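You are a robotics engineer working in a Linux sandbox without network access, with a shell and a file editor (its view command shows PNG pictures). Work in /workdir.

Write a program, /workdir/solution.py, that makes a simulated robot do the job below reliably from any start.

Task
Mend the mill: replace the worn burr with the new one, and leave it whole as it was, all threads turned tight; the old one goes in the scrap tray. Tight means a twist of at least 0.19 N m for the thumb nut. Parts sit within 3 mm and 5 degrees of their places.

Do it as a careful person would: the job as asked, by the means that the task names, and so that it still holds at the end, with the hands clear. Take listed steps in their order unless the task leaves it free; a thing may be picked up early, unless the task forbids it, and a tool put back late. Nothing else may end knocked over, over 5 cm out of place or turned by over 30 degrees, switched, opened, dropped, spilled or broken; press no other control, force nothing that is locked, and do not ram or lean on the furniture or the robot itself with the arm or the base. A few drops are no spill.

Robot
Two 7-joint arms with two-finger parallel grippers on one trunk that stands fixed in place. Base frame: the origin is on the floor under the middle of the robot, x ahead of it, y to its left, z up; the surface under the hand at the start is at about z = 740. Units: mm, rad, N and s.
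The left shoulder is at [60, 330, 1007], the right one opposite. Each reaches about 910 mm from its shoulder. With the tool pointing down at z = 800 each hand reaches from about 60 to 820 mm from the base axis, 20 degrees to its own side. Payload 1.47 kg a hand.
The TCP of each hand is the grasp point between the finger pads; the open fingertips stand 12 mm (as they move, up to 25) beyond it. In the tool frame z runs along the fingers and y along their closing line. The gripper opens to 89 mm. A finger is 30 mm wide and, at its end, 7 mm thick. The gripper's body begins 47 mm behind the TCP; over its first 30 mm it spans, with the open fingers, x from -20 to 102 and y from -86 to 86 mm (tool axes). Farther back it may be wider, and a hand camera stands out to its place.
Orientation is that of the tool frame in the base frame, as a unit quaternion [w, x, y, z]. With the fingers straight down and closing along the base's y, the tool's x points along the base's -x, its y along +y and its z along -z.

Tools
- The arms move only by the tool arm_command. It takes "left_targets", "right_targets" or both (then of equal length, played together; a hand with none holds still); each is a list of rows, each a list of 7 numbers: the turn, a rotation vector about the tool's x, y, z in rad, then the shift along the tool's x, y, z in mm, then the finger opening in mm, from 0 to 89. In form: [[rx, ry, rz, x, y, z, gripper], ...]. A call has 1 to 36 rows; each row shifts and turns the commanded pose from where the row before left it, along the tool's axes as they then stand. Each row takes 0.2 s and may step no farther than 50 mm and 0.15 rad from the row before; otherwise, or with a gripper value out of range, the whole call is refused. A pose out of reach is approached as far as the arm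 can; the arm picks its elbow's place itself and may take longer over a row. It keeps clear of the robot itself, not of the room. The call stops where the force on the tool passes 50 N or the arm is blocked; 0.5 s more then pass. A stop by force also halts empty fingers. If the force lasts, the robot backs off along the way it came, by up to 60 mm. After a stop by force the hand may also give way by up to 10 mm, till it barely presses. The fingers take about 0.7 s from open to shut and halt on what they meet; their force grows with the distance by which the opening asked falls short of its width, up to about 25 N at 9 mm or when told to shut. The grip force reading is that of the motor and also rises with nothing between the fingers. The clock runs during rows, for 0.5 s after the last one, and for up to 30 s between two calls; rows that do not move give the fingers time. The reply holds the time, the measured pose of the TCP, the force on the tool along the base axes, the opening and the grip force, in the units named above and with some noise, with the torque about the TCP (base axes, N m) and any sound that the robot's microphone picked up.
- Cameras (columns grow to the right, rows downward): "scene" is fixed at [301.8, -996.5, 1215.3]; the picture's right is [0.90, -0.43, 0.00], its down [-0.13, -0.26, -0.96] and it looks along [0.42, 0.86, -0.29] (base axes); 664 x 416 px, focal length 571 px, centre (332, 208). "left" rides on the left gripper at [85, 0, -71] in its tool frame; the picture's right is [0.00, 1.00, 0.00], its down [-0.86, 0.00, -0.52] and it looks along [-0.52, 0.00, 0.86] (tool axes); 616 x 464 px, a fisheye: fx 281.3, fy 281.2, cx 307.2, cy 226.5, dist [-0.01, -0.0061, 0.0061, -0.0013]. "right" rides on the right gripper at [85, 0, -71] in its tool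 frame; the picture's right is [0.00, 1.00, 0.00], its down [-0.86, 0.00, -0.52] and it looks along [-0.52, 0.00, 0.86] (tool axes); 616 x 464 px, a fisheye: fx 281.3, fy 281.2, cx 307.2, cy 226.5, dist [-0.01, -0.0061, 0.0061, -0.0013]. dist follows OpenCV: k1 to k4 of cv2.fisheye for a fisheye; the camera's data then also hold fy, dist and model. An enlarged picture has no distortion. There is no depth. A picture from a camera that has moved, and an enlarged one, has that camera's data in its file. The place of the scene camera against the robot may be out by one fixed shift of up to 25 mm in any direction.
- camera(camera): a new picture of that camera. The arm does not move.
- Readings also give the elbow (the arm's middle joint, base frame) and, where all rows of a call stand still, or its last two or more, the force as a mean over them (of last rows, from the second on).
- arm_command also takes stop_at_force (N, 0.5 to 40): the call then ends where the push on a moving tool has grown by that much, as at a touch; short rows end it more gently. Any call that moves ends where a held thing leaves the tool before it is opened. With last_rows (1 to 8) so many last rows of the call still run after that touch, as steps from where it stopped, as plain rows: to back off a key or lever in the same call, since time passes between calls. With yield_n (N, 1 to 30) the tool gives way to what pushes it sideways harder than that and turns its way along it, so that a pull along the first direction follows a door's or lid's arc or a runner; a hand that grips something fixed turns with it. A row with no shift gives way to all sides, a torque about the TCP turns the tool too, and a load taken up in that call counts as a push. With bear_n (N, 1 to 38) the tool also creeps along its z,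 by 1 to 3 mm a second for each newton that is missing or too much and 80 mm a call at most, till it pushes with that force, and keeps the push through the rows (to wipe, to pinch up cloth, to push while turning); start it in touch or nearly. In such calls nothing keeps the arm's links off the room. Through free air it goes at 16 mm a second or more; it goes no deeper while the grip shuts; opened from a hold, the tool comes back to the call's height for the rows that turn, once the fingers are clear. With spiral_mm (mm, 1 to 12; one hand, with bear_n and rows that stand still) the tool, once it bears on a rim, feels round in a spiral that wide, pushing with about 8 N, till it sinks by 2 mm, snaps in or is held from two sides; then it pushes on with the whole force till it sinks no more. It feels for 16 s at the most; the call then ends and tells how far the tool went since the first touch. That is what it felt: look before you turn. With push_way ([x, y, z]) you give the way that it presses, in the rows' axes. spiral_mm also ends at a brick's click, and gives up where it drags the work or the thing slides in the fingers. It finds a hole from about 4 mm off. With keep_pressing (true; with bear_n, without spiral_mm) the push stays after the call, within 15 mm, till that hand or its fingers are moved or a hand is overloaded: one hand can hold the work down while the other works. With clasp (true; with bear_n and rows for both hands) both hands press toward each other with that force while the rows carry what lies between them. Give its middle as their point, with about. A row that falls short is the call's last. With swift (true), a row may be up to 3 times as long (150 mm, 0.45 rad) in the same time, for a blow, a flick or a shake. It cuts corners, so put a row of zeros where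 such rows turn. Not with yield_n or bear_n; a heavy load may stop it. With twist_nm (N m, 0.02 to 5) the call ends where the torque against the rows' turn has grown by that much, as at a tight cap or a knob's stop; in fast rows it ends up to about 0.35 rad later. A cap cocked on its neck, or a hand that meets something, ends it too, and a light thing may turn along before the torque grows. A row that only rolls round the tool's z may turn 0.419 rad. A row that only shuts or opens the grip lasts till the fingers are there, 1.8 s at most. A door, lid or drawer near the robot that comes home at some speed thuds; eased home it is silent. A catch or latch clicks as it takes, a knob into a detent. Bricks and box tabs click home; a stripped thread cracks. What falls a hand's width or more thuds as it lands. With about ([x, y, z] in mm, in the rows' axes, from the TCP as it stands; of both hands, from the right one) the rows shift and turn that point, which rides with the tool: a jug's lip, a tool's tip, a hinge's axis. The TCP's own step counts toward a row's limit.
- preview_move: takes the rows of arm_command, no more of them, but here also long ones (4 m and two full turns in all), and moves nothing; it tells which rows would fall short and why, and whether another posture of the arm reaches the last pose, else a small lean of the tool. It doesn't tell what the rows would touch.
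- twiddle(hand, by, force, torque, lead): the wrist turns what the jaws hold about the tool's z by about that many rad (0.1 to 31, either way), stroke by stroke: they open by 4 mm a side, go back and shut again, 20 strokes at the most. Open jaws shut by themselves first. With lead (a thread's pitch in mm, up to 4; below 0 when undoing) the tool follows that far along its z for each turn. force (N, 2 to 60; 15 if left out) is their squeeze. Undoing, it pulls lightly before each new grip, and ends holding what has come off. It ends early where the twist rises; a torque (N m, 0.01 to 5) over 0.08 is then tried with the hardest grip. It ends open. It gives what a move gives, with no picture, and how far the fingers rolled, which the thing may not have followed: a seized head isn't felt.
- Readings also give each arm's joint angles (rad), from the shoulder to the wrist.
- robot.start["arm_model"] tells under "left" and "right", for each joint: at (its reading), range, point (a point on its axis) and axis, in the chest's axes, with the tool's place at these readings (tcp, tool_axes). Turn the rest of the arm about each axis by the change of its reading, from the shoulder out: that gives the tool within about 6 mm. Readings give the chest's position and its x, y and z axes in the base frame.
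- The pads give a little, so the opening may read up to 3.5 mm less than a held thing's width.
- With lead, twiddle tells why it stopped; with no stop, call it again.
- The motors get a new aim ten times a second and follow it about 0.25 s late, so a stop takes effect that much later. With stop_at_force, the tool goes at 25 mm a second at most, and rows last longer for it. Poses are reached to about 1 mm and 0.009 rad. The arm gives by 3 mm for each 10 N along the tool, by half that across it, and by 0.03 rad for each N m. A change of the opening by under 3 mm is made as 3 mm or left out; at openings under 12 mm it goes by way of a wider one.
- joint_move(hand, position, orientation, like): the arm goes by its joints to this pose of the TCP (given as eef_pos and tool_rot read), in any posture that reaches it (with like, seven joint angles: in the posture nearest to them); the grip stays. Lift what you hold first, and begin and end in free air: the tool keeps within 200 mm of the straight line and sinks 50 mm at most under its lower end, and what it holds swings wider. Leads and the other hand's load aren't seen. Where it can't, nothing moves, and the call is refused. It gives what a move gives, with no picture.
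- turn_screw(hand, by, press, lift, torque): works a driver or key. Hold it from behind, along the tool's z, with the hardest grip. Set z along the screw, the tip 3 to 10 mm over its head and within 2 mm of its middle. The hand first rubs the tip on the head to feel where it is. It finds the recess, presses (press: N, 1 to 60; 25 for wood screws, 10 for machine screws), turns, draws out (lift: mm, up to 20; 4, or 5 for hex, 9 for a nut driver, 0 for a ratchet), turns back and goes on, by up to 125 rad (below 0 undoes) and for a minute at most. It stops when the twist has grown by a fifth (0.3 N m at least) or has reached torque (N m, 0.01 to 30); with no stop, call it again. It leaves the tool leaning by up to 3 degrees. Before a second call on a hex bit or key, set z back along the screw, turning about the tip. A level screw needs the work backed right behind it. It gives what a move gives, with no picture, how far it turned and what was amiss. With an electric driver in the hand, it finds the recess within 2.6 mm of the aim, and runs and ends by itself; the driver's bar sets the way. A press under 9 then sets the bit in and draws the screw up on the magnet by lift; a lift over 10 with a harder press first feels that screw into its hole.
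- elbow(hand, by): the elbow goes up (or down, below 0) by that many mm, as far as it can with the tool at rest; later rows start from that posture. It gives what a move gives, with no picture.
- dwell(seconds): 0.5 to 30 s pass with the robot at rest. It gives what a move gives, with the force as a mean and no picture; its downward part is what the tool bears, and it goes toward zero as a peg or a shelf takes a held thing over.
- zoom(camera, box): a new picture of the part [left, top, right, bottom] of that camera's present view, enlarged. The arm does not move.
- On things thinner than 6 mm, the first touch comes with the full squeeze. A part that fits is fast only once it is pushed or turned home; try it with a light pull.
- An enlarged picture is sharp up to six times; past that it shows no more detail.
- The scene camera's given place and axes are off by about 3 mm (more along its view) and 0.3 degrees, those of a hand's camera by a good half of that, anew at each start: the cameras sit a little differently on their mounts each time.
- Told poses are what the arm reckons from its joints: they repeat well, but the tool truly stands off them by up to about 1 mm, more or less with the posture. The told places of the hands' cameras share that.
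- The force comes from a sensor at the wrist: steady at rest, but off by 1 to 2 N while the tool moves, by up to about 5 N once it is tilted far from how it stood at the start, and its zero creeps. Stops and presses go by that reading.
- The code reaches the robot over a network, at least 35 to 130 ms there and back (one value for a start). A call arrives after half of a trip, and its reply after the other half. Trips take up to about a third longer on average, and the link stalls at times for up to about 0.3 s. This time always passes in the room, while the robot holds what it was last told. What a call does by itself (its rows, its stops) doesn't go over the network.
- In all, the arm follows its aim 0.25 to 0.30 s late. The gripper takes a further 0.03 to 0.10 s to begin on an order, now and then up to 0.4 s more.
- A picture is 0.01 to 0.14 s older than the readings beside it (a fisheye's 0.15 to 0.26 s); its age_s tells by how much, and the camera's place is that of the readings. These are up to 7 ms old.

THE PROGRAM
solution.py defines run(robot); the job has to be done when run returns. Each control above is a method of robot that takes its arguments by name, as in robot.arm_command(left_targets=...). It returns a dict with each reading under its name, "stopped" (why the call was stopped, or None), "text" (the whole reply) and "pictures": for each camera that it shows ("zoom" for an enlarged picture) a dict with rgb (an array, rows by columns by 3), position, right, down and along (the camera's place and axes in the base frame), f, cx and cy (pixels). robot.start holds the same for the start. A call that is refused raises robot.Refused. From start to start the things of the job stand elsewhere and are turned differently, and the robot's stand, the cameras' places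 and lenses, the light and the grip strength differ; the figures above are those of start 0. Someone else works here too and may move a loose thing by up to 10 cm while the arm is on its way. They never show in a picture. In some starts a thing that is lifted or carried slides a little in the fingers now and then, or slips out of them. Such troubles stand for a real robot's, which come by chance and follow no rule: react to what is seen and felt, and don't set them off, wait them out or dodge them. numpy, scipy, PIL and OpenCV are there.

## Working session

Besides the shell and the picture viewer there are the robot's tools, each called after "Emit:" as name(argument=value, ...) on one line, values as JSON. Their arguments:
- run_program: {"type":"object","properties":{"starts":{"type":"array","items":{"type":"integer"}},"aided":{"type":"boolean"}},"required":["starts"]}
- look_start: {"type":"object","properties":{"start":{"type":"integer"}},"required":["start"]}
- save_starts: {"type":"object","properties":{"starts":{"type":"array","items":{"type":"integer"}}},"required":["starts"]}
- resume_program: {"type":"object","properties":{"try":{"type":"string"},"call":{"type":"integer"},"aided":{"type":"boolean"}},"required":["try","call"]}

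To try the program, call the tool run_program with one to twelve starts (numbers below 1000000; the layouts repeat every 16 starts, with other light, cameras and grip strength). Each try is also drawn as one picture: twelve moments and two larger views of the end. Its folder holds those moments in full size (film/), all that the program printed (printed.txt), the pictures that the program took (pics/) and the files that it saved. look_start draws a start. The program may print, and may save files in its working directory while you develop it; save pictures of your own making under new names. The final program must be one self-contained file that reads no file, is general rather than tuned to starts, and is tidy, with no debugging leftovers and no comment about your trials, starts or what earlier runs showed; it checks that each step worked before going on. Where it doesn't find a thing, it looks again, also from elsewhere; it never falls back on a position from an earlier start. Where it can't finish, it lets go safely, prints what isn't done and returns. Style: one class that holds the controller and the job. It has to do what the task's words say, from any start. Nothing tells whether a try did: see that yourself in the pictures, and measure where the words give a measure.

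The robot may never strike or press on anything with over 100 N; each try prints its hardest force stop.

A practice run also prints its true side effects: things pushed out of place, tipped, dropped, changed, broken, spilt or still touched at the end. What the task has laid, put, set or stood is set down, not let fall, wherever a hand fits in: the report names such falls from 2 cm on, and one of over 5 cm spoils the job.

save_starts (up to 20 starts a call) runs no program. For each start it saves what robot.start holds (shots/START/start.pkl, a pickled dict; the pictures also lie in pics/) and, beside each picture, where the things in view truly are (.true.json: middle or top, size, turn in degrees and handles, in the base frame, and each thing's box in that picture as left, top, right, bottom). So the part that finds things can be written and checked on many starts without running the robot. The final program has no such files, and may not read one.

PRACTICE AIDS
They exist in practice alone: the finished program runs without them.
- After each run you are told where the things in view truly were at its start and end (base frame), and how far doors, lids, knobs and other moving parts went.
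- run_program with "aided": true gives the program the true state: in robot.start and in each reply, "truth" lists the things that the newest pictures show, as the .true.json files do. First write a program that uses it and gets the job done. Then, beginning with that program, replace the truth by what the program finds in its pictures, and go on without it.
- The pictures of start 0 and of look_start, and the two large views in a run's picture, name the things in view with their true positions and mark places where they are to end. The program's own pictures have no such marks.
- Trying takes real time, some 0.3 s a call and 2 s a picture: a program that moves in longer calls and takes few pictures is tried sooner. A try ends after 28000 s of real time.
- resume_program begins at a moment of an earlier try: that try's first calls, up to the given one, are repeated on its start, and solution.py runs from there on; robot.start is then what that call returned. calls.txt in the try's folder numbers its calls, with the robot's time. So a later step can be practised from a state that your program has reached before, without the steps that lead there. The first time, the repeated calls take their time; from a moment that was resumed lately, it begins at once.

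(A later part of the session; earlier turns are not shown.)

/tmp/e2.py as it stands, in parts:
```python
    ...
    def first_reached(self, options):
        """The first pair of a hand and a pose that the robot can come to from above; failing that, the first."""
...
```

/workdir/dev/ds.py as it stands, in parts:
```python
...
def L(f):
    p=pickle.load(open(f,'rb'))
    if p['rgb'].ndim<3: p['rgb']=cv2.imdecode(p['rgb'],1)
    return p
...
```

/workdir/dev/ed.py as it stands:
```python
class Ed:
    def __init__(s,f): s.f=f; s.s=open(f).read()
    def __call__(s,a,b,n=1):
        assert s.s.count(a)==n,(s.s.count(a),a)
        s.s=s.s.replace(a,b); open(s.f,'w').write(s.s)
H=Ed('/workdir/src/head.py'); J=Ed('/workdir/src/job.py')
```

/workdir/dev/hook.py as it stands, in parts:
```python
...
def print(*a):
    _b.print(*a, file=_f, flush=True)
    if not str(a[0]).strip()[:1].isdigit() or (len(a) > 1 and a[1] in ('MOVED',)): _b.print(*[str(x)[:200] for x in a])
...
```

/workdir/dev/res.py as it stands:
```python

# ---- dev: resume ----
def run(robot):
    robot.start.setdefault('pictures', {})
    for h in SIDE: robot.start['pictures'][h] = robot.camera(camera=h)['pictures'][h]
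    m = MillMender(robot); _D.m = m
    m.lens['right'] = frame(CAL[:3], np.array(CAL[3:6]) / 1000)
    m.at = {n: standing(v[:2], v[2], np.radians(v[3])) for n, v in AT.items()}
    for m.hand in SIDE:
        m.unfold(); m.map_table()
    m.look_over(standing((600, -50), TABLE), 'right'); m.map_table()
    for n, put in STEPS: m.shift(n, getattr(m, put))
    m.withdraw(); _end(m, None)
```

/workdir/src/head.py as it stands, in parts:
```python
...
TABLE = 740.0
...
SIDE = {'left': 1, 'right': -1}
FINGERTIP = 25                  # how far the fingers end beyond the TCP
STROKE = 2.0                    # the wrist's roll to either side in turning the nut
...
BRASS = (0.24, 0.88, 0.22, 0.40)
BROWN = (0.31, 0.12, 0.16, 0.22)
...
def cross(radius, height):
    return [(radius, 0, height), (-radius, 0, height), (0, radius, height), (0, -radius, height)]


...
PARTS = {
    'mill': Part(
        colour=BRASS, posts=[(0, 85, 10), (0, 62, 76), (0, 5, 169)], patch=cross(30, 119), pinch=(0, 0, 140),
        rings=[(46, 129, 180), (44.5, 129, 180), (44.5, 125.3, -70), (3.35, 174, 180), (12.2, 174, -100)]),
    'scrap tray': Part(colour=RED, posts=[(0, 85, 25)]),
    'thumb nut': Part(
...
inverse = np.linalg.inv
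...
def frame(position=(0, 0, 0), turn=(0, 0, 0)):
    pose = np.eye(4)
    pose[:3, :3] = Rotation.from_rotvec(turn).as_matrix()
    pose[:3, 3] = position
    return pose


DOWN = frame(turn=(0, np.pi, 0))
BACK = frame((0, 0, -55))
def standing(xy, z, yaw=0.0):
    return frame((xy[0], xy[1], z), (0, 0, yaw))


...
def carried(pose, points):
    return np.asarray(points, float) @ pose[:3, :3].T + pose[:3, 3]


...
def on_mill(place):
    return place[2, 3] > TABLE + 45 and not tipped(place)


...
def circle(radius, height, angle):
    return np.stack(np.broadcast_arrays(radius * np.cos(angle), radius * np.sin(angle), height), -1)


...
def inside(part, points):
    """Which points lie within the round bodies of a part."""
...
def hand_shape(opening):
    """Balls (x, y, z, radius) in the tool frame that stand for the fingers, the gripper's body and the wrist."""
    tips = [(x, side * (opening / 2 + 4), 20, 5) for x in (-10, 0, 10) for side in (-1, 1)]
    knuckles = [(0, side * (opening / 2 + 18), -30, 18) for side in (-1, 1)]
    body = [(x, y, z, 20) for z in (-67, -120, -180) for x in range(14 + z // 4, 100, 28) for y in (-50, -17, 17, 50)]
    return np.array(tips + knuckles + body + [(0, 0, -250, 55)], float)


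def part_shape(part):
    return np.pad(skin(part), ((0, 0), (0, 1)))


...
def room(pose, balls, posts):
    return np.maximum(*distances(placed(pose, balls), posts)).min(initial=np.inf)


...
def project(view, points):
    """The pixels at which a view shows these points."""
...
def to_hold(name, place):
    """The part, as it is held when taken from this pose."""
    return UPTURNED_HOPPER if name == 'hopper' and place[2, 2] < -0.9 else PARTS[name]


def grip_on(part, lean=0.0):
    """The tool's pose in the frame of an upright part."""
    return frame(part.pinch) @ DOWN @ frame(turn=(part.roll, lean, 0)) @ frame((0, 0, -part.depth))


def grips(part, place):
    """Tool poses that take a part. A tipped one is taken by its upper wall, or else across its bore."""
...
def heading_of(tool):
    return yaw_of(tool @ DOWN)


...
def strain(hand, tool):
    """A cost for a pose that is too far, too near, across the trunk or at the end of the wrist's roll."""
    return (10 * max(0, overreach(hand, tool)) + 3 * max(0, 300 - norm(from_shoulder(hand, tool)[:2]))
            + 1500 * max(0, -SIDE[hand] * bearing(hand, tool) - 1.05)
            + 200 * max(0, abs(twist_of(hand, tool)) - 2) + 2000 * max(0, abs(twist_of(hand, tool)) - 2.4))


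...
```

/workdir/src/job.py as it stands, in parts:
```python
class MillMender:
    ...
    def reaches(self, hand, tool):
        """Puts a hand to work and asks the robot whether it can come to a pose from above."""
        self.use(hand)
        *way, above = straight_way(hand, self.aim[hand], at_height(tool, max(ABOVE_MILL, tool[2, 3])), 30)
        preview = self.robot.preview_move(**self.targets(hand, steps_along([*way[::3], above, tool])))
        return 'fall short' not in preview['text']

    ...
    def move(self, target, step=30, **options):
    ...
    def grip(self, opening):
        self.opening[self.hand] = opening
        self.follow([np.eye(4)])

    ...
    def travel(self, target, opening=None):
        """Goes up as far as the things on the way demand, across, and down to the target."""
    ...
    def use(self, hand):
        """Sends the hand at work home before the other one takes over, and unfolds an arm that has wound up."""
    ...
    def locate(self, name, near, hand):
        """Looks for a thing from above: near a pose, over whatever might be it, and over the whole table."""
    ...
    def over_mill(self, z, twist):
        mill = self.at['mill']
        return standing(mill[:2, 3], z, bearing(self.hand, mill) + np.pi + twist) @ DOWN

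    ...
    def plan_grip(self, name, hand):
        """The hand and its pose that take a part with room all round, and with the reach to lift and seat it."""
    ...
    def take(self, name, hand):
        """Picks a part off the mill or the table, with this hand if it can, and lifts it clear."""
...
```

View /workdir/pics/s2.png

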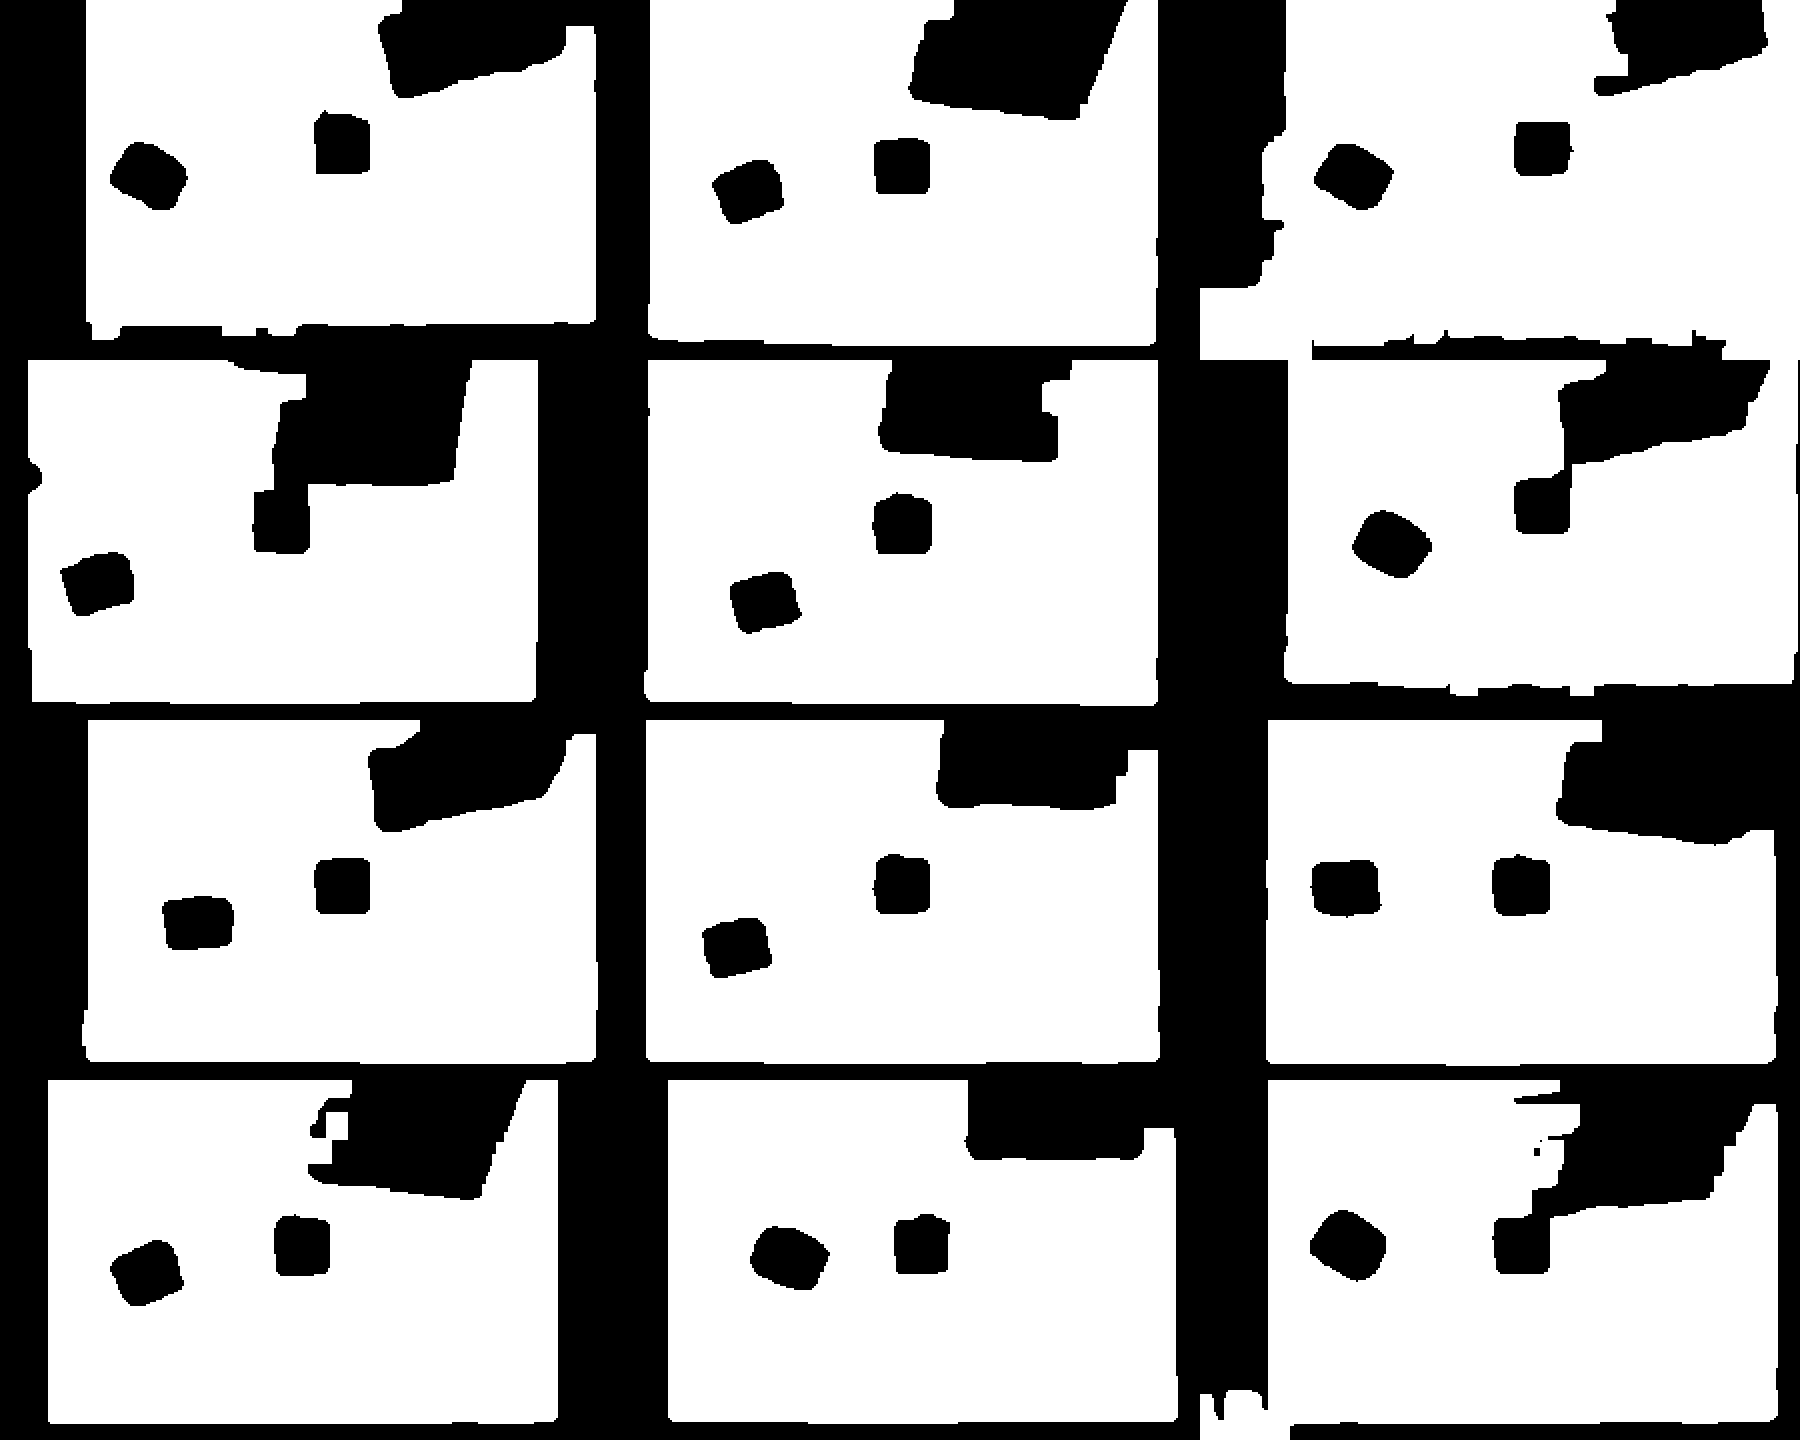

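```bash
cd /workdir/dev && cat t1.py ds.py | head -50; python - <<'E'
from t1 import *
ims=[]
for f in ['../runs/035_start59/41_find_around_newburr.pkl','../runs/035_start52/27_find_wornburr.pkl','../runs/035_start59/56_find_newburr.pkl']:
    v=L(f); im=v['rgb'].copy(); c=(679,-109.5) if '59' in f else (628.8,-9.7)
    def P(pts,col):
        for p in project(v,np.array(pts,float)+(c[0],c[1],740)): cv2.circle(im,tuple(int(x) for x in p),1,col,-1)
    s=np.linspace(-60,60,25)
    for z,col in((0,(255,0,0)),(8,(0,255,0))):
        P([(a,b,z) for a in s for b in(-60,60)]+[(b,a,z) for a in s for b in(-60,60)],col)
    a=np.radians(np.arange(0,360,6))
    P(circle(46,8,a),(0,0,255)); P(circle(46,76,a),(255,255,0))
    P([(-56,y,z) for y in(-25,25) for z in range(8,50,4)]+[(-56,y,40) for y in range(-25,25,4)],(255,0,255))
    ims.append(cv2.resize(im,(616,616)))
cv2.imwrite('../pics/s1.png',np.hstack(ims)[...,::-1])
E
```

```text
import sys,time; sys.path[:0]=['/workdir/dev','/workdir/src']
from ds import *
from head import *
np.set_printoptions(precision=2,suppress=True,linewidth=190)
RUNS=['011_start0','011_start3','012_start1','012_start3','012_start5','012_start6','012_start7']
CAL=pickle.load(open('/workdir/dev/cal.pkl','rb')); CAL['012_start5']=np.array([0,0,0,0,0,0,.25,2.4])
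TN={'thumb nut':'thumb nut','crank':'mill crank','hopper':'brass hopper','worn burr':'worn burr','new burr':'new burr'}
def table(r,h):
    p=L(glob.glob(f'/workdir/runs/{r}/*_{"over" if h=="right" else "overL"}.pkl')[0]); p['pose']=camera_frame(p)
    G=np.array([[[x,y,740] for x in range(350,750,10)] for y in range(-400,450,10)],float); uv=project(p,G); ok=(uv>0).all(-1)&(uv<[615,300]).all(-1)
    return np.median(sample(tints(p['rgb']),uv)[ok],0)
def V(r,tag,k=0):
    f=sorted(glob.glob(f'/workdir/runs/{r}/*_{tag}.pkl'))
    if not f: return None
    p=L(f[k]); c=CAL[r] if p['hand']=='right' else np.zeros(8)
    p['pose']=camera_frame(p)@frame(c[:3],c[3:6]); p['table']=table(r,p['hand']); p['shift']=c[6:8]
    T=np.eye(4); T[:3,3],T[:3,:3]=p['tool']; p['T']=p['tool']=T; return p
def true(p,n):
    t=p['truth'][TN[n]]; c=np.array(t['centre'][:2])+p['shift']; a=np.radians(t['yaw'])
    if n=='crank': c-=43*np.array([np.cos(a),np.sin(a)])
    return standing(c,t['foot_top_z'][0],a),t
def draw(v,part,pose):
    im=v['rgb'].copy()
    for q in project(v,carried(pose,outline(part,pose,v)[0])): cv2.circle(im,tuple(int(round(x*8)) for x in q),10,(0,255,0),-1,16,3)
    return im
if __name__=='__main__':
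  ims=[]
  for tag,n in [('nut_in','thumb nut'),('thumb_fit','thumb nut'),('worn_in','worn burr'),('new_fit','new burr'),('mill_fit','crank'),('hop_in','hopper'),('brass_fit','hopper')]:
    for r in RUNS:
        v=V(r,tag)
        if v is None: continue
        part=PARTS[n]; p0=v['T']@inverse(grip_on(part)); t0=time.time()
        span=[8,8,8,.2,.2,0] if n=='hopper' else [9,1.5,9,0,.35,.2*(n in('crank','thumb nut'))]
        pose,e=fit_part(v,part,p0,span); c=0; d=inverse(p0)@pose; T,t=true(v,n)
        print(tag,r,'rel',d[:3,3],np.degrees(turn_of(d)),'vs truth',(pose-T)[:3,3],'tilt',t['tilt'],'e %.2f c %.2f  %.1fs'%(e,c,time.time()-t0))
        if r in('011_start0','012_start1','012_start7'): ims.append(draw(v,part,pose))
  sheet(ims,'/workdir/pics/s1.png',5,380)
import sys,glob,pickle,cv2,numpy as np
def L(f):
    p=pickle.load(open(f,'rb'))
    if p['rgb'].ndim<3: p['rgb']=cv2.imdecode(p['rgb'],1)
    return p
def sheet(ims,out,cols=4,w=400,labels=None):
    T=[]
    for i,im in enumerate(ims):
        h=int(im.shape[0]*w/im.shape[1]); t=np.zeros((w,w,3),np.uint8); r=cv2.resize(im,(w,h),interpolation=cv2.INTER_AREA)[:w]; t[:r.shape[0]]=r
        if labels: cv2.putText(t,labels[i],(3,14),0,0.45,(255,255,0),1)
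        T.append(t)
    while len(T)%cols: T.append(np.zeros((w,w,3),np.uint8))
    cv2.imwrite(out,np.vstack([np.hstack(T[i:i+cols]) for i in range(0,len(T),cols)])[...,::-1])
```

View /workdir/pics/s1.png

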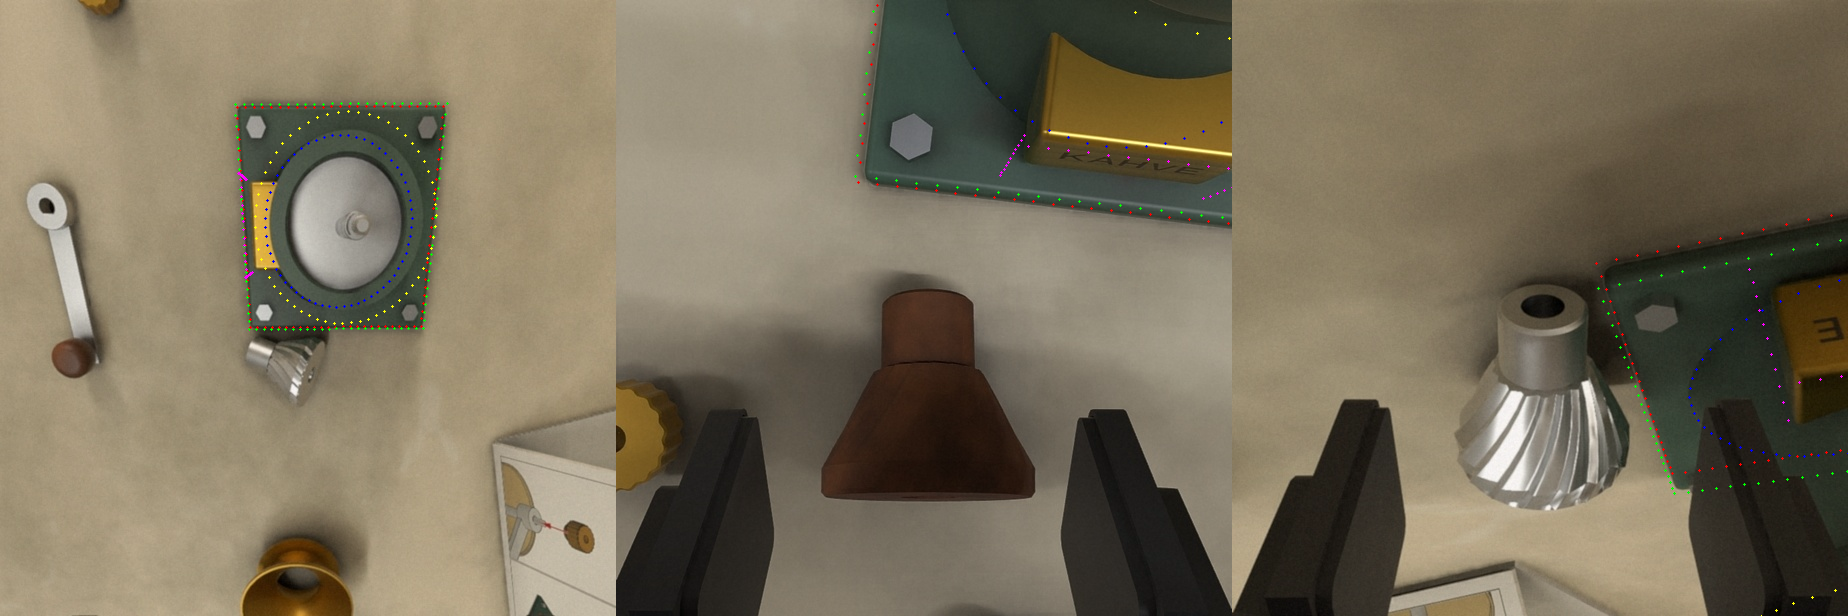

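```bash
cd /workdir && cp -r src src_v2 && cd dev && cat > e1.py <<'E'
from ed import *
H("that enclose it: x, radius, height", "that enclose it: x, y, radius, height")
H("max(x + radius for x, radius, _ in self.posts)", "max(x + radius for x, _, radius, _ in self.posts)")
H("posts=[(0, 24, 46)]", "posts=[(0, 0, 24, 46)]")
H("""    colour=BROWN, posts=[(0, 12, 14), (43, 20, 6), (86, 12, 38)], patch=[(86, 0, 14), (86, 0, 20), (86, 0, 26)],
    spin=np.pi, seat=143, pinch=(0, 0, 8))""",
"""    colour=BROWN, posts=[(0, 0, 12, 14), (43, 0, 20, 6), (86, 0, 12, 38)],
    patch=[(86, 0, 14), (86, 0, 20), (86, 0, 26)], spin=np.pi, seat=143, pinch=(0, 0, 8))""")
H("""        colour=BRASS, posts=[(0, 85, 10), (0, 62, 76), (0, 5, 169)], patch=cross(30, 119), pinch=(0, 0, 140),
""", """        colour=BRASS, patch=cross(30, 119), pinch=(0, 0, 140),
        posts=[(0, 0, 62, 9), (0, 0, 52, 76), (0, 0, 5, 169), *product((-40, 40), (-40, 40), [25], [11])],
""")
H("posts=[(0, 85, 25)]", "posts=[(0, 0, 85, 25)]")
H("posts=[(0, 13, 17)]", "posts=[(0, 0, 13, 17)]")
H("posts=[(0, 46, 60)]", "posts=[(0, 0, 46, 60)]")
H("""    @property
    def extent(self):""", """    @property
    def radius(self):
        return self.posts[0][2]

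    @property
    def extent(self):""")
H("""            yield standing((x, y), z, heading) @ DOWN @ frame(turn=(0, lean, 0)) @ frame((0, 0, -back))
""", """            tool = standing((x, y), z, heading) @ DOWN @ frame(turn=(0, lean, 0)) @ frame((0, 0, -back))
            pads = list(product((-14, 14), np.array([-0.5, 0.5]) * part.width[1], range(-20, FINGERTIP, 4)))
            if not inside(part, carried(inverse(place) @ tool, pads)).any():
                yield tool
""")
J("(*carried(pose, (x, 0, top)), radius) for x, radius, top in", "(*carried(pose, (x, y, top)), radius) for x, y, radius, top in")
J("place[:2, 3], PARTS[name].posts[0][1]", "place[:2, 3], PARTS[name].radius")
J("""        options = sorted(product([hand] if on_mill(place) else SIDE, grips(part, place)), key=cost)
        return next((option for option in options[:30] if self.reaches(*option)), options[0])
""", """        return self.first_reached(sorted(product([hand] if on_mill(place) else SIDE, grips(part, place)), key=cost))

    def cramped(self, name):
        \"\"\"Whether a part on the table leaves the fingers no room, by its place or after grips that failed.\"\"\"
        part, posts = to_hold(name, self.at[name]), self.posts(without=[name, 'scrap tray'])
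        return len(self.missed) > 2 or all(room(tool, hand_shape(part.snug), posts) < 1
                                           for tool in grips(part, self.at[name]))

    def draw_out(self, name):
        \"\"\"Slides a part toward the open table, with the fingers round its heart as low as other things allow.\"\"\"
        part, place, posts = PARTS[name], self.at[name], self.posts(without=[name], strange=True)
        opening, heart = min(89, 2 * part.radius + 22), carried(place, part.heart)
        fingers, body, angles = hand_shape(opening), part_shape(part), np.radians(np.arange(0, 360, 15))
        tools = [standing(heart, TABLE + FINGERTIP + up, angle) @ DOWN for up in (2, 8, 14, 20) for angle in angles]
        _, tool = self.first_reached(sorted(product(SIDE, tools), key=lambda option: (
            strain(*option) + 100 * max(0, 3 - room(option[1], fingers, posts)) + 10 * option[1][2, 3])))
        way = max(circle(50, 0, angles), key=lambda way: sum(
            room(frame(share * way) @ place, body, posts) for share in (0.2, 0.5, 1)))
        self.travel(tool @ BACK, opening)
        self.move(tool, 5, stop_at_force=6)
        self.grip(0)
        self.move(frame(way + (0, 0, 3)) @ self.aim[self.hand], 5, stop_at_force=10)
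        self.grip(opening)
        self.move(self.aim[self.hand] @ BACK, 12)
        self.at[name], self.missed, self.upset = frame(way) @ place, [], True
""")
J("""    def follow(self, steps, **options):""", """    def first_reached(self, options):
        \"\"\"The first pair of a hand and its pose that the robot can reach, or else the very first.\"\"\"
        hand, tool = next((option for option in options[:30] if self.reaches(*option)), options[0])
        self.use(hand)
        return hand, tool

    def follow(self, steps, **options):""")
J("""        taker, tool = self.plan_grip(name, hand)
        self.use(taker)
""", """        taker, tool = self.plan_grip(name, hand)
""")
J("""                    return
                self.take(name, hand)
""", """                    return
                if not on_mill(self.at[name]) and self.cramped(name):
                    self.draw_out(name)
                    self.locate(name, self.at[name], hand)
                self.take(name, hand)
""")
E
PYTHONPATH=. python e1.py; cd ..; grep -n "thumb nut' and on_mill(place)" -A3 src/job.py
```

```text
356:        if name == 'thumb nut' and on_mill(place):
357-            return hand, standing(place[:2, 3], place[2, 3], heading_of(self.over_mill(0, -STROKE))) @ grip_on(part)
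358-
359-        def cost(option):
```

```bash
cd /workdir/dev && cat > e1.py <<'E'
from ed import *
J("""            return hand, standing(place[:2, 3], place[2, 3], heading_of(self.over_mill(0, -STROKE))) @ grip_on(part)
""", """            wound = standing(place[:2, 3], place[2, 3], heading_of(self.over_mill(0, -STROKE)))
            return self.first_reached([(hand, wound @ grip_on(part))])
""")
E
PYTHONPATH=. python e1.py; cd ..; for r in 035_start59 035_start52; do grep -E "CAL" runs/$r/log.txt; grep -E " find (thumb nut|crank|hopper) span 8" runs/$r/log.txt | cut -c1-170 | head -4; done; grep -n "24[3-5]\.[0-9] s" runs/035_start52/calls.txt; grep "tray (" runs/035_start52/log.txt | head -1; grep "find new burr" runs/035_start52/log.txt | head -1 | cut -c1-150
```

```text
  41.2 CAL [-0.2 -1.1 -1.5] [1.9 0.3 5.8] mill 678.43 -108.92 yaw -90.3
 146.8    13 find thumb nut span 8 score 0.88 at [549.9  -0.1 740. ] tilt 0 d [-0.1  0.1  0. ] [ 0.  0. -0.] err [-2.1  0.9  0. ] yaw -25.0 tilt 0
 179.4    16 find crank span 8 score 0.85 at [500.1 -97.9 740. ] tilt 0 d [-2.1  0.1  0. ] [0.  0.  0.9] err [-2.9  2.1  0. ] yaw -90.0 tilt 0
 188.4    17 find hopper span 8 score 0.84 at [ 678.6 -109.1  809. ] tilt 0 d [0.2 0.2 0. ] [0. 0. 0.] err [-1.4  0.9  0. ] yaw -90.0 tilt 0
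 219.6    19 find hopper span 8 score 0.87 at [ 650.2 -376.4  740. ] tilt 0 d [1.4 0.2 0. ] [0. 0. 0.] err [-0.8  1.6  0. ] yaw -89.0 tilt 0
  41.9 CAL [ 0.2  0.2 -0. ] [-1.6 -0.8  2.3] mill 628.57 -9.64 yaw -90.3
 145.3    13 find thumb nut span 8 score 0.84 at [500.4  99.6 740. ] tilt 0 d [-0.3 -0.4  0. ] [0.  0.  0.2] err [-1.6 -0.4  0. ] yaw -55.0 tilt 0
 178.0    16 find crank span 8 score 0.84 at [450.4   2.7 740. ] tilt 0 d [-2.7  0.4  0. ] [0.  0.  0.4] err [-1.8  0.7  0. ] yaw -89.0 tilt 0
 187.0    17 find hopper span 8 score 0.87 at [629.4 -10.6 809. ] tilt 0 d [1.  0.9 0. ] [ 0.  0. -0.] err [-0.6 -0.6  0. ] yaw -90.0 tilt 0
 217.9    19 find hopper span 8 score 0.89 at [ 525.2 -200.2  740. ] tilt 0 d [0.2 0.2 0. ] [ 0.  0. -0.] err [-0.8 -0.2  0. ] yaw -90.0 tilt 0
140:140 243.0 s arm_command
141:141 244.2 s arm_command
142:142 244.4 s preview_move
143:143 245.4 s arm_command
  10.3    tray (array([563.6, 365.9, 744. ]), ' err [ 1.6 -9.1  0. ] yaw -68.0 tilt None')
  45.0    10 find new burr span 8 score 0.78 at [ 665.5 -223.5  740. ] tilt 0 d [0.3 0.4 0. ] [ 0.  0. -0.] err [-1.5  0.5  0. ] yaw 15.0 tilt 0
```

```bash
cd /workdir; (cat src/head.py src/job.py dev/hook.py; echo "CAL=[-0.2,-1.1,-1.5,1.9,0.3,5.8]; AT={'mill':(678.43,-108.92,740,-90.3),'scrap tray':(605,357,744,0),'worn burr':(601,359,744,0),'thumb nut':(550,0,740,0),'crank':(500,-98,740,-90),'hopper':(650,-376,740,0),'new burr':(699,-240,740,0)}; STEPS=[('new burr','fit')]"; cat dev/res.py) > solution.py; python -c "import solution"
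```

```text
(no output)
```

Emit:
resume_program(try="035_start59", call=219, aided=true)

```text
start 59: the program crashed; ended at 1153 s after 431 calls; force stops 0; side effects: none; picture: runs/036_start59/film.png
truly, at the start (base frame, mm): new burr middle [630.0, -239.0, 763.0], turned -140.0 degrees; brass hopper middle [680.0, -110.0, 839.0], turned -90.0 degrees; mill crank middle [680.0, -153.0, 902.0], turned -90.0 degrees; thumb nut middle [680.0, -110.0, 905.0], turned -90.0 degrees; worn burr middle [680.0, -110.0, 828.0], turned -90.0 degrees; scrap top [603.0, 367.0, 744.0], turned -120.0 degrees
truly, at the end (base frame, mm): new burr middle [443.0, -464.0, 757.0], turned -28.0 degrees; brass hopper middle [651.0, -378.0, 770.0], turned -89.0 degrees; mill crank middle [503.0, -143.0, 759.0], turned -90.0 degrees; thumb nut middle [552.0, -1.0, 748.0], turned -25.0 degrees; worn burr middle [601.0, 360.0, 767.0], turned -90.0 degrees; scrap top [603.0, 367.0, 744.0], turned -120.0 degrees; scrap tray middle [603.0, 367.0, 752.0], turned -120.0 degrees
 514.3 MOVED new burr [641.0, -192.0, 757.0] -> [ 641. -241.  759.] -118.0 107
Trying again: the new burr is not in the fingers.
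Trying again: the new burr is not in the fingers.
Trying again: the new burr is not in the fingers.
Trying again: the new burr is not in the fingers.
Trying again: the new burr is not in the fingers.
Trying again: the new burr is not in the fingers.
Trying again: the new burr is not in the fingers.
Trying again: the new burr is not in the fingers.
Trying again: the new burr is not in the fingers.
Trying again: the new burr is not in the fingers.
Trying again: the new burr is not in the fingers.
Trying again: the new burr is not in the fingers.
Trying again: the new burr is not in the fingers.
Trying again: the new burr is not where it was.
1142.9 MOVED new burr [446.0, -447.0, 769.0] -> [ 443. -464.  757.] -28.0 107
Trying again: the new burr does not stand upright yet.
Traceback (most recent call last):
  File "solution.py", line 1370, in run
    for n, put in STEPS: m.shift(n, getattr(m, put))
                         ~~~~~~~^^^^^^^^^^^^^^^^^^^^
  File "solution.py", line 1235, in shift
    raise RuntimeError(f'the {name} could not be moved')
RuntimeError: the new burr could not be moved
```

```bash
cd /workdir; cut -c1-210 runs/036_start59/log.txt | head -70
```

```text
 359.4 UNFOLD l p [ 520.3  400.2 1060.5] ln 0 tw -1.72 F [ 0.3 -0.1  0. ] T 0.01 o 51.5 q [-0.2 -0.   0.1  1.8  0.   1.4 -1.7]
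 365.6 UNFOLD r p [ 519.9 -400.5 1059.2] ln -0 tw 1.72 F [-0.2  0.6 -0.1] T 0.0 o 88.8 q [-0.2 -0.   0.   1.8  0.   1.4 -1.7]
 376.4    01 find_around new burr span 130 score 0.50 at [ 655.  -352.7  740. ] tilt 0 d [ -44.  -112.7    0. ] [0. 0. 0.] cerr [  13.  -161.7    6. ] tilt 107
 376.4    02 find new burr span 8 score 0.36 at [ 654.6 -351.2  740. ] tilt 0 d [-0.4  1.5  0. ] [0. 0. 0.] cerr [  12.6 -160.2    6. ] tilt 107
 376.4    could_lie new burr [ 654.6 -351.2] False 64
 376.4    03 find new burr span 3 score 0.08 at [ 677.6 -208.3  740. ] tilt 0 d [0.9 2.3 0. ] [0. 0. 0.] cerr [ 35.6 -17.3   6. ] tilt 107 alt 0:0.08 110:0.11
 385.1    04 find_around new burr span 130 score 0.50 at [ 650.9 -359.2  740. ] tilt 0 d [ -3.4 -44.3   0. ] [0. 0. 0.] cerr [   8.9 -168.2    6. ] tilt 107
 385.1    05 find new burr span 3 score 0.34 at [ 649.5 -359.1  740. ] tilt 0 d [-0.2 -0.4  0. ] [0. 0. 0.] cerr [   7.5 -168.1    6. ] tilt 107 alt 0:0.34 110:0.36
 385.1    could_lie new burr [ 649.5 -359.1] False 49
 385.1    06 find new burr span 3 score 0.39 at [ 677.8 -353.2  760.6] tilt 102 d [ 1.6 -2.6 -0.4] [-0.1 -1.9 -0. ] cerr [  52.3 -146.8   -1.1] tilt 107 alt 0:0.08 100:0.39 110:0.36
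 385.1    could_lie new burr [ 677.8 -353.2] False 79
 397.8    07 find_around new burr span 130 score 0.50 at [ 654.7 -353.   740. ] tilt 0 d [ -44.3 -113.     0. ] [0. 0. 0.] cerr [  12.7 -162.     6. ] tilt 107
 397.8    08 find new burr span 3 score 0.34 at [ 653.  -351.2  740. ] tilt 0 d [-0.4 -0.2  0. ] [0. 0. 0.] cerr [  11.  -160.2    6. ] tilt 107 alt 0:0.34 110:0.47
 397.8    could_lie new burr [ 653.  -351.2] False 71
 397.8    09 find new burr span 3 score 0.07 at [ 676.9 -209.9  740. ] tilt 0 d [-0.6  0.1  0. ] [0. 0. 0.] cerr [ 34.9 -18.9   6. ] tilt 107 alt 0:0.07 110:0.10
 411.1    10 find_around new burr span 130 score 0.30 at [ 866.7 -309.6  740. ] tilt 0 d [  7.5 -82.5   0. ] [0. 0. 0.] cerr [ 224.7 -118.6    6. ] tilt 107
 411.1    11 find new burr span 3 score 0.42 at [ 863.7 -293.6  761.8] tilt 103 d [-0.4 -0.9  0. ] [-1.2  0.5 -0.3] cerr [ 200.2 -109.    -0.5] tilt 107 alt 0:0.22 100:0.42 110:0.48
 411.1    could_lie new burr [ 863.7 -293.6] False 0
 419.9    12 find_around new burr span 130 score 0.38 at [ 937.  -558.1  740. ] tilt 0 d [56.9 16.7  0. ] [0. 0. 0.] cerr [ 295.  -367.1    6. ] tilt 107
 419.9    13 find new burr span 3 score 0.36 at [ 940.3 -560.6  740. ] tilt 0 d [ 0.  -0.1  0. ] [0. 0. 0.] cerr [ 298.3 -369.6    6. ] tilt 107 alt 0:0.36 110:0.45
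 419.9    could_lie new burr [ 940.3 -560.6] False 0
 426.6    14 find_around new burr span 130 score 0.44 at [ 967.5 -421.5  740. ] tilt 0 d [104.7  91.8   0. ] [0. 0. 0.] cerr [ 325.5 -230.5    6. ] tilt 107
 426.6    15 find new burr span 3 score 0.35 at [ 968.3 -421.2  740. ] tilt 0 d [-0.2 -0.1  0. ] [0. 0. 0.] cerr [ 326.3 -230.2    6. ] tilt 107 alt 0:0.36 110:0.37
 426.6    could_lie new burr [ 968.3 -421.2] False 0
 426.6    16 find new burr span 3 score 0.27 at [ 895.6 -513.9  759.2] tilt 100 d [2.1 1.3 0.4] [-1.6 -2.7 -0.4] cerr [ 253.  -345.5   -1.8] tilt 107 alt 0:0.21 100:0.27 110:0.43
 437.7    17 find_around new burr span 130 score 0.38 at [ 908.  -249.3  740. ] tilt 0 d [ 84.1 119.6   0. ] [0. 0. 0.] cerr [266.  -58.3   6. ] tilt 107
 437.7    18 find new burr span 3 score 0.28 at [ 907.8 -249.5  740. ] tilt 0 d [-0.4 -0.1  0. ] [0. 0. 0.] cerr [265.8 -58.5   6. ] tilt 107 alt 0:0.28 110:0.27
 446.2    19 find_around new burr span 130 score 0.22 at [ 772.2 -777.6  740. ] tilt 0 d [ 76.8 -45.4   0. ] [0. 0. 0.] cerr [ 130.2 -586.6    6. ] tilt 107
 446.2    20 find new burr span 3 score 0.32 at [ 821.1 -769.3  772. ] tilt 117 d [-3.4 -2.9 -0.3] [-7.7  4.7 -3.2] cerr [ 158.7 -576.2    4.5] tilt 107 alt 0:0.18 110:0.39
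 455.8    21 find_around new burr span 130 score 0.19 at [ 208.1 -473.5  740. ] tilt 0 d [-60.8 -49.3   0. ] [0. 0. 0.] cerr [-433.9 -282.5    6. ] tilt 107
 461.4    22 find_around new burr span 130 score 0.47 at [ 655.6 -357.6  740. ] tilt 0 d [-60.3 -79.5   0. ] [0. 0. 0.] cerr [  13.6 -166.6    6. ] tilt 107
 461.4    23 find new burr span 3 score 0.33 at [ 656.5 -358.9  740. ] tilt 0 d [-2.3  1.2  0. ] [0. 0. 0.] cerr [  14.5 -167.9    6. ] tilt 107 alt 0:0.33 110:0.46
 461.4    could_lie new burr [ 656.5 -358.9] False 40
 461.4    24 find new burr span 3 score 0.16 at [ 697.  -182.4  766. ] tilt 109 d [ 1.2 -0.7 -0.3] [ 2.6 -1.4  1. ] cerr [43.3 -9.7  1.6] tilt 107 alt 0:0.09 110:0.16
 474.1    25 find_around new burr span 130 score 0.71 at [510.4 -91.1 740. ] tilt 0 d [-102.3   17.1    0. ] [0. 0. 0.] cerr [-131.6   99.9    6. ] tilt 107
 474.1    26 find new burr span 3 score 0.51 at [510.4 -91.7 740. ] tilt 0 d [ 0. -0.  0.] [0. 0. 0.] cerr [-131.6   99.3    6. ] tilt 107 alt 0:0.51 110:0.29
 474.1    could_lie new burr [510.4 -91.7] False 221
 474.1    27 find new burr span 3 score 0.26 at [ 625.7 -112.   757.4] tilt 98 d [3.5 0.3 1.4] [ 4.2 -4.8  0.9] cerr [ 6.  83.2 -2.7] tilt 107 alt 0:0.14 100:0.26 110:0.31
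 474.1    could_lie new burr [ 625.7 -112. ] False 97
 486.9    28 find_around new burr span 130 score 0.70 at [512.8 -99.4 740. ] tilt 0 d [-120.1  103.8    0. ] [0. 0. 0.] cerr [-129.2   91.6    6. ] tilt 107
 486.9    29 find new burr span 3 score 0.49 at [512.6 -99.6 740. ] tilt 0 d [ 0.1 -0.1  0. ] [0. 0. 0.] cerr [-129.4   91.4    6. ] tilt 107 alt 0:0.49 110:0.39
 486.9    could_lie new burr [512.6 -99.6] False 217
 486.9    30 find new burr span 3 score 0.47 at [ 661.5 -196.6  764.1] tilt 106 d [0.9 0.1 0.2] [-0.3 -1.2 -0.1] cerr [-1.5  1.   0.6] tilt 107 alt 0:0.23 110:0.47
 514.3 MOVED new burr [641.0, -192.0, 757.0] -> [ 641. -241.  759.] -118.0 107
 525.5    31 find_around new burr span 130 score 0.49 at [ 653.2 -351.7  740. ] tilt 0 d [-23.6 102.8  -0. ] [0. 0. 0.] cerr [  12.2 -111.7    6. ] tilt 107
 525.5    32 find new burr span 3 score 0.32 at [ 650.3 -351.   740. ] tilt 0 d [ 0.1  0.  -0. ] [0. 0. 0.] cerr [   9.3 -111.     6. ] tilt 107 alt 0:0.32 110:0.46
 525.5    could_lie new burr [ 650.3 -351. ] False 72
 525.5    33 find new burr span 3 score 0.48 at [ 661.4 -244.6  765.3] tilt 108 d [0.  0.1 0.1] [ 0.3 -0.1  0.1] cerr [-0.7  1.   1.2] tilt 107 alt 0:0.21 110:0.48
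 525.5 PLAN new burr right heading 165 lean 30 twist -0.44 rel -78
 542.5    34 find new burr span 3 score 0.59 at [ 661.3 -245.1  762.9] tilt 105 d [0.1 0.  0.1] [ 0.1 -0.2  0. ] cerr [-1.2  0.6  0. ] tilt 107 alt 0:0.22 100:0.59 110:0.51
 542.5 PLAN new burr right heading 165 lean 30 twist -0.44 rel -75
 553.1 STOP stopped in row 4 (right hand): the held thing left the tool; the commanded pose is now the measured one r p [ 607.  -231.7  784.8] ln 30 tw -0.44 F [-0.2  0.4  0. ] T -0.04 o 0.0 q [ 0.4  0.4 -0.3  
Trying again: the new burr is not in the fingers.
 553.1 RECOVER r p [ 607.  -231.7  784.8] ln 30 tw -0.44 F [-0.2  0.4  0. ] T -0.04 o 0.0 q [ 0.4  0.4 -0.3  2.2 -1.1  0.1  1.5]
 563.8    35 find_around new burr span 130 score 0.49 at [ 651.2 -356.   740. ] tilt 0 d [-19.8 108.8   0. ] [0. 0. 0.] cerr [   6.2 -115.     6. ] tilt 107
 563.8    36 find new burr span 3 score 0.35 at [ 649.7 -351.1  740. ] tilt 0 d [ 0.1 -0.   0. ] [0. 0. 0.] cerr [   4.7 -110.1    6. ] tilt 107 alt 0:0.35 110:0.46
 563.8    could_lie new burr [ 649.7 -351.1] False 74
 563.8    37 find new burr span 3 score 0.53 at [ 665.2 -245.8  765.3] tilt 108 d [0.4 0.3 0.1] [ 0.5 -0.6  0.2] cerr [-0.7  1.6  1.2] tilt 107 alt 0:0.19 110:0.53
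 563.8 PLAN new burr right heading 163 lean 30 twist -0.48 rel -78
 580.6    38 find new burr span 3 score 0.53 at [ 665.2 -246.1  763.1] tilt 105 d [ 0.2 -0.1 -0. ] [-0.2 -0.2 -0. ] cerr [-1.1  1.3  0.1] tilt 107 alt 0:0.22 110:0.53
 580.6 PLAN new burr right heading 163 lean 30 twist -0.47 rel -75
 591.5 TOOK new burr r p [ 613.1 -230.1  785.6] ln 30 tw -0.48 F [ 0.   0.6 -1.2] T -0.11 o 20.8 q [ 0.5  0.5 -0.3  2.2 -1.   0.1  1.5]
 594.2 SLID new burr [18.9 -0.2 35.9] [-0.   0.6 79.8] tilt 107 [651.0, -242.0, 757.0] r p [ 613.  -229.8  826.1] ln 30 tw -0.47 F [-0.5  1.4 -0.2] T -0.11 o 0.0 q [ 0.4  0.3 -0.2  2.2 -0.9  0.2  1.3]
 594.2 STOP stopped in row 2 (right hand): the held thing left the tool; the commanded pose is now the measured one r p [ 613.  -229.8  826.1] ln 30 tw -0.47 F [-0.5  1.4 -0.2] T -0.11 o 0.0 q [ 0.4  0.3 -0.2  
Trying again: the new burr is not in the fingers.
 594.2 RECOVER r p [ 613.  -229.8  826.1] ln 30 tw -0.47 F [-0.5  1.4 -0.2] T -0.11 o 0.0 q [ 0.4  0.3 -0.2  2.2 -0.9  0.2  1.3]
 604.7    39 find_around new burr span 130 score 0.49 at [ 652.7 -351.4  740. ] tilt 0 d [-18.5 104.7   0. ] [ 0.  0. -0.] cerr [   1.7 -109.4    6. ] tilt 107
 604.7    40 find new burr span 3 score 0.34 at [ 650.5 -351.2  740. ] tilt 0 d [ 0.2 -0.   0. ] [0. 0. 0.] cerr [  -0.5 -109.2    6. ] tilt 107 alt 0:0.34 110:0.48
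 604.7    could_lie new burr [ 650.5 -351.2] False 71
 604.7    41 find new burr span 3 score 0.51 at [ 672.  -245.1  765.1] tilt 108 d [-0.3 -0.1  0. ] [-0.1  0.3 -0. ] cerr [-0.4  1.6  1.1] tilt 107 alt 0:0.22 110:0.51
```

```bash
cd /workdir; cat > dev/leans.py <<'E'
import glob,re,collections,sys
R=collections.defaultdict(list)
for f in sorted(glob.glob('runs/0[2-9]*/log.txt')):
    if f[5:8]<(sys.argv[1] if len(sys.argv)>1 else '020'): continue
    L=open(f).read().split('\n'); last=None
    for i,l in enumerate(L):
        m=re.search(r'PLAN (.*) (left|right) heading (\S+) lean (\S+) twist \S+ rel (\S+)',l)
        if not m: continue
        if abs(int(m[5]))<40 : continue
        out=None
        for k in L[i+1:]:
            if 'PLAN' in k: break
            if 'SLID' in k and 'o 0.0' not in k: out=(out or '')+'swung+'
            if k.startswith('Trying') : out=(out or '')+k[14:].replace('the '+m[1],'')[:26]; break
            if 'LOWER' in k: out=(out or '')+'lowered+'
            if ' find ' in k and out and 'lowered' in out and 'tilt 0 d' in k and float(re.search(r'score (\S+)',k)[1])>.52: out+='UP'; break
        if out: R[(m[1].split()[-1],int(m[4]),int(round(int(m[5])/10)*10))].append((out,f[5:-8]))
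for k in sorted(R):
    c=collections.Counter(o for o,_ in R[k]); print(k,dict(c),sorted({r for _,r in R[k]})[:6])
E
python dev/leans.py | cut -c1-330
```

```text
('burr', -20, 80) {' is not where it was.': 1} ['030_start43']
('burr', -20, 90) {' is not in the fingers.': 3, 'the fingers touched someth': 2} ['024_start30', '031_start54', '035_start59']
('burr', -10, -120) {' is not where it was.': 1} ['035_start59']
('burr', -10, 90) {'the right hand fell short ': 2} ['030_start43']
('burr', -10, 100) {'swung+lowered+UP': 1, ' is not in the fingers.': 1} ['030_start47', '031_start54']
('burr', 0, -110) {'the right hand fell short ': 3} ['030_start43']
('burr', 0, -100) {'the right hand fell short ': 1} ['030_start43']
('burr', 0, 100) {'the right hand fell short ': 3} ['030_start43']
('burr', 0, 110) {'the right hand fell short ': 2} ['030_start43']
('burr', 15, -90) {' is not where it was.': 1, 'swung+lowered+ does not stand upright ye': 1} ['036_start59']
('burr', 30, -80) {'the right hand fell short ': 1, 'swung+ is not in the fingers.': 1, 'the fingers touched someth': 5, ' is not where it was.': 2, ' is not in the fingers.': 6} ['030_start43', '035_start52', '035_start59', '036_start59']
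('burr', 30, -70) {'the fingers touched someth': 2, ' is not in the fingers.': 7} ['035_start59', '036_start59']
('burr', 30, 130) {'the fingers touched someth': 2} ['035_start52']
('burr', 30, 140) {'the right hand fell short ': 1, 'the fingers touched someth': 4, ' is not in the fingers.': 1, 'swung+swung+swung+ has swung round in the fi': 1} ['030_start43', '035_start52']
('crank', -20, 60) {' is not in the fingers.': 1, 'swung+lowered+UP': 5} ['023_start4', '024_start29', '029_start5', '031_start56', '035_start70']
('crank', -20, 70) {'swung+lowered+UP': 1} ['024_start20']
('crank', 15, 100) {'swung+lowered+something is in the way un': 1} ['027_start36']
('crank', 30, -50) {'swung+lowered+UP': 1, ' is not in the fingers.': 1} ['023_start4', '030_start48']
('hopper', -20, 160) {'swung+lowered+ does not stand upright ye': 1} ['034_start59']
('nut', -20, 70) {'the right hand fell short ': 1, 'swung+lowered+ does not stand upright ye': 1, 'swung+lowered+UP': 1} ['024_start30', '031_start51', '035_start63']
('nut', -20, 80) {'swung+lowered+UP': 1, 'swung+lowered+ does not stand upright ye': 1} ['031_start57', '035_start64']
('nut', -20, 160) {' is not in the fingers.': 2, 'swung+lowered+ does not stand upright ye': 2} ['024_start30', '031_start51', '031_start57']
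('nut', 15, 70) {'swung+swung+lowered+UP': 1} ['024_start30']
('nut', 15, 110) {'swung+lowered+ does not stand upright ye': 1} ['024_start30']
('nut', 30, -60) {'the right hand fell short ': 1, 'swung+lowered+ does not stand upright ye': 1, 'swung+ is not in the fingers.': 1} ['024_start30', '031_start51', '035_start64']
```

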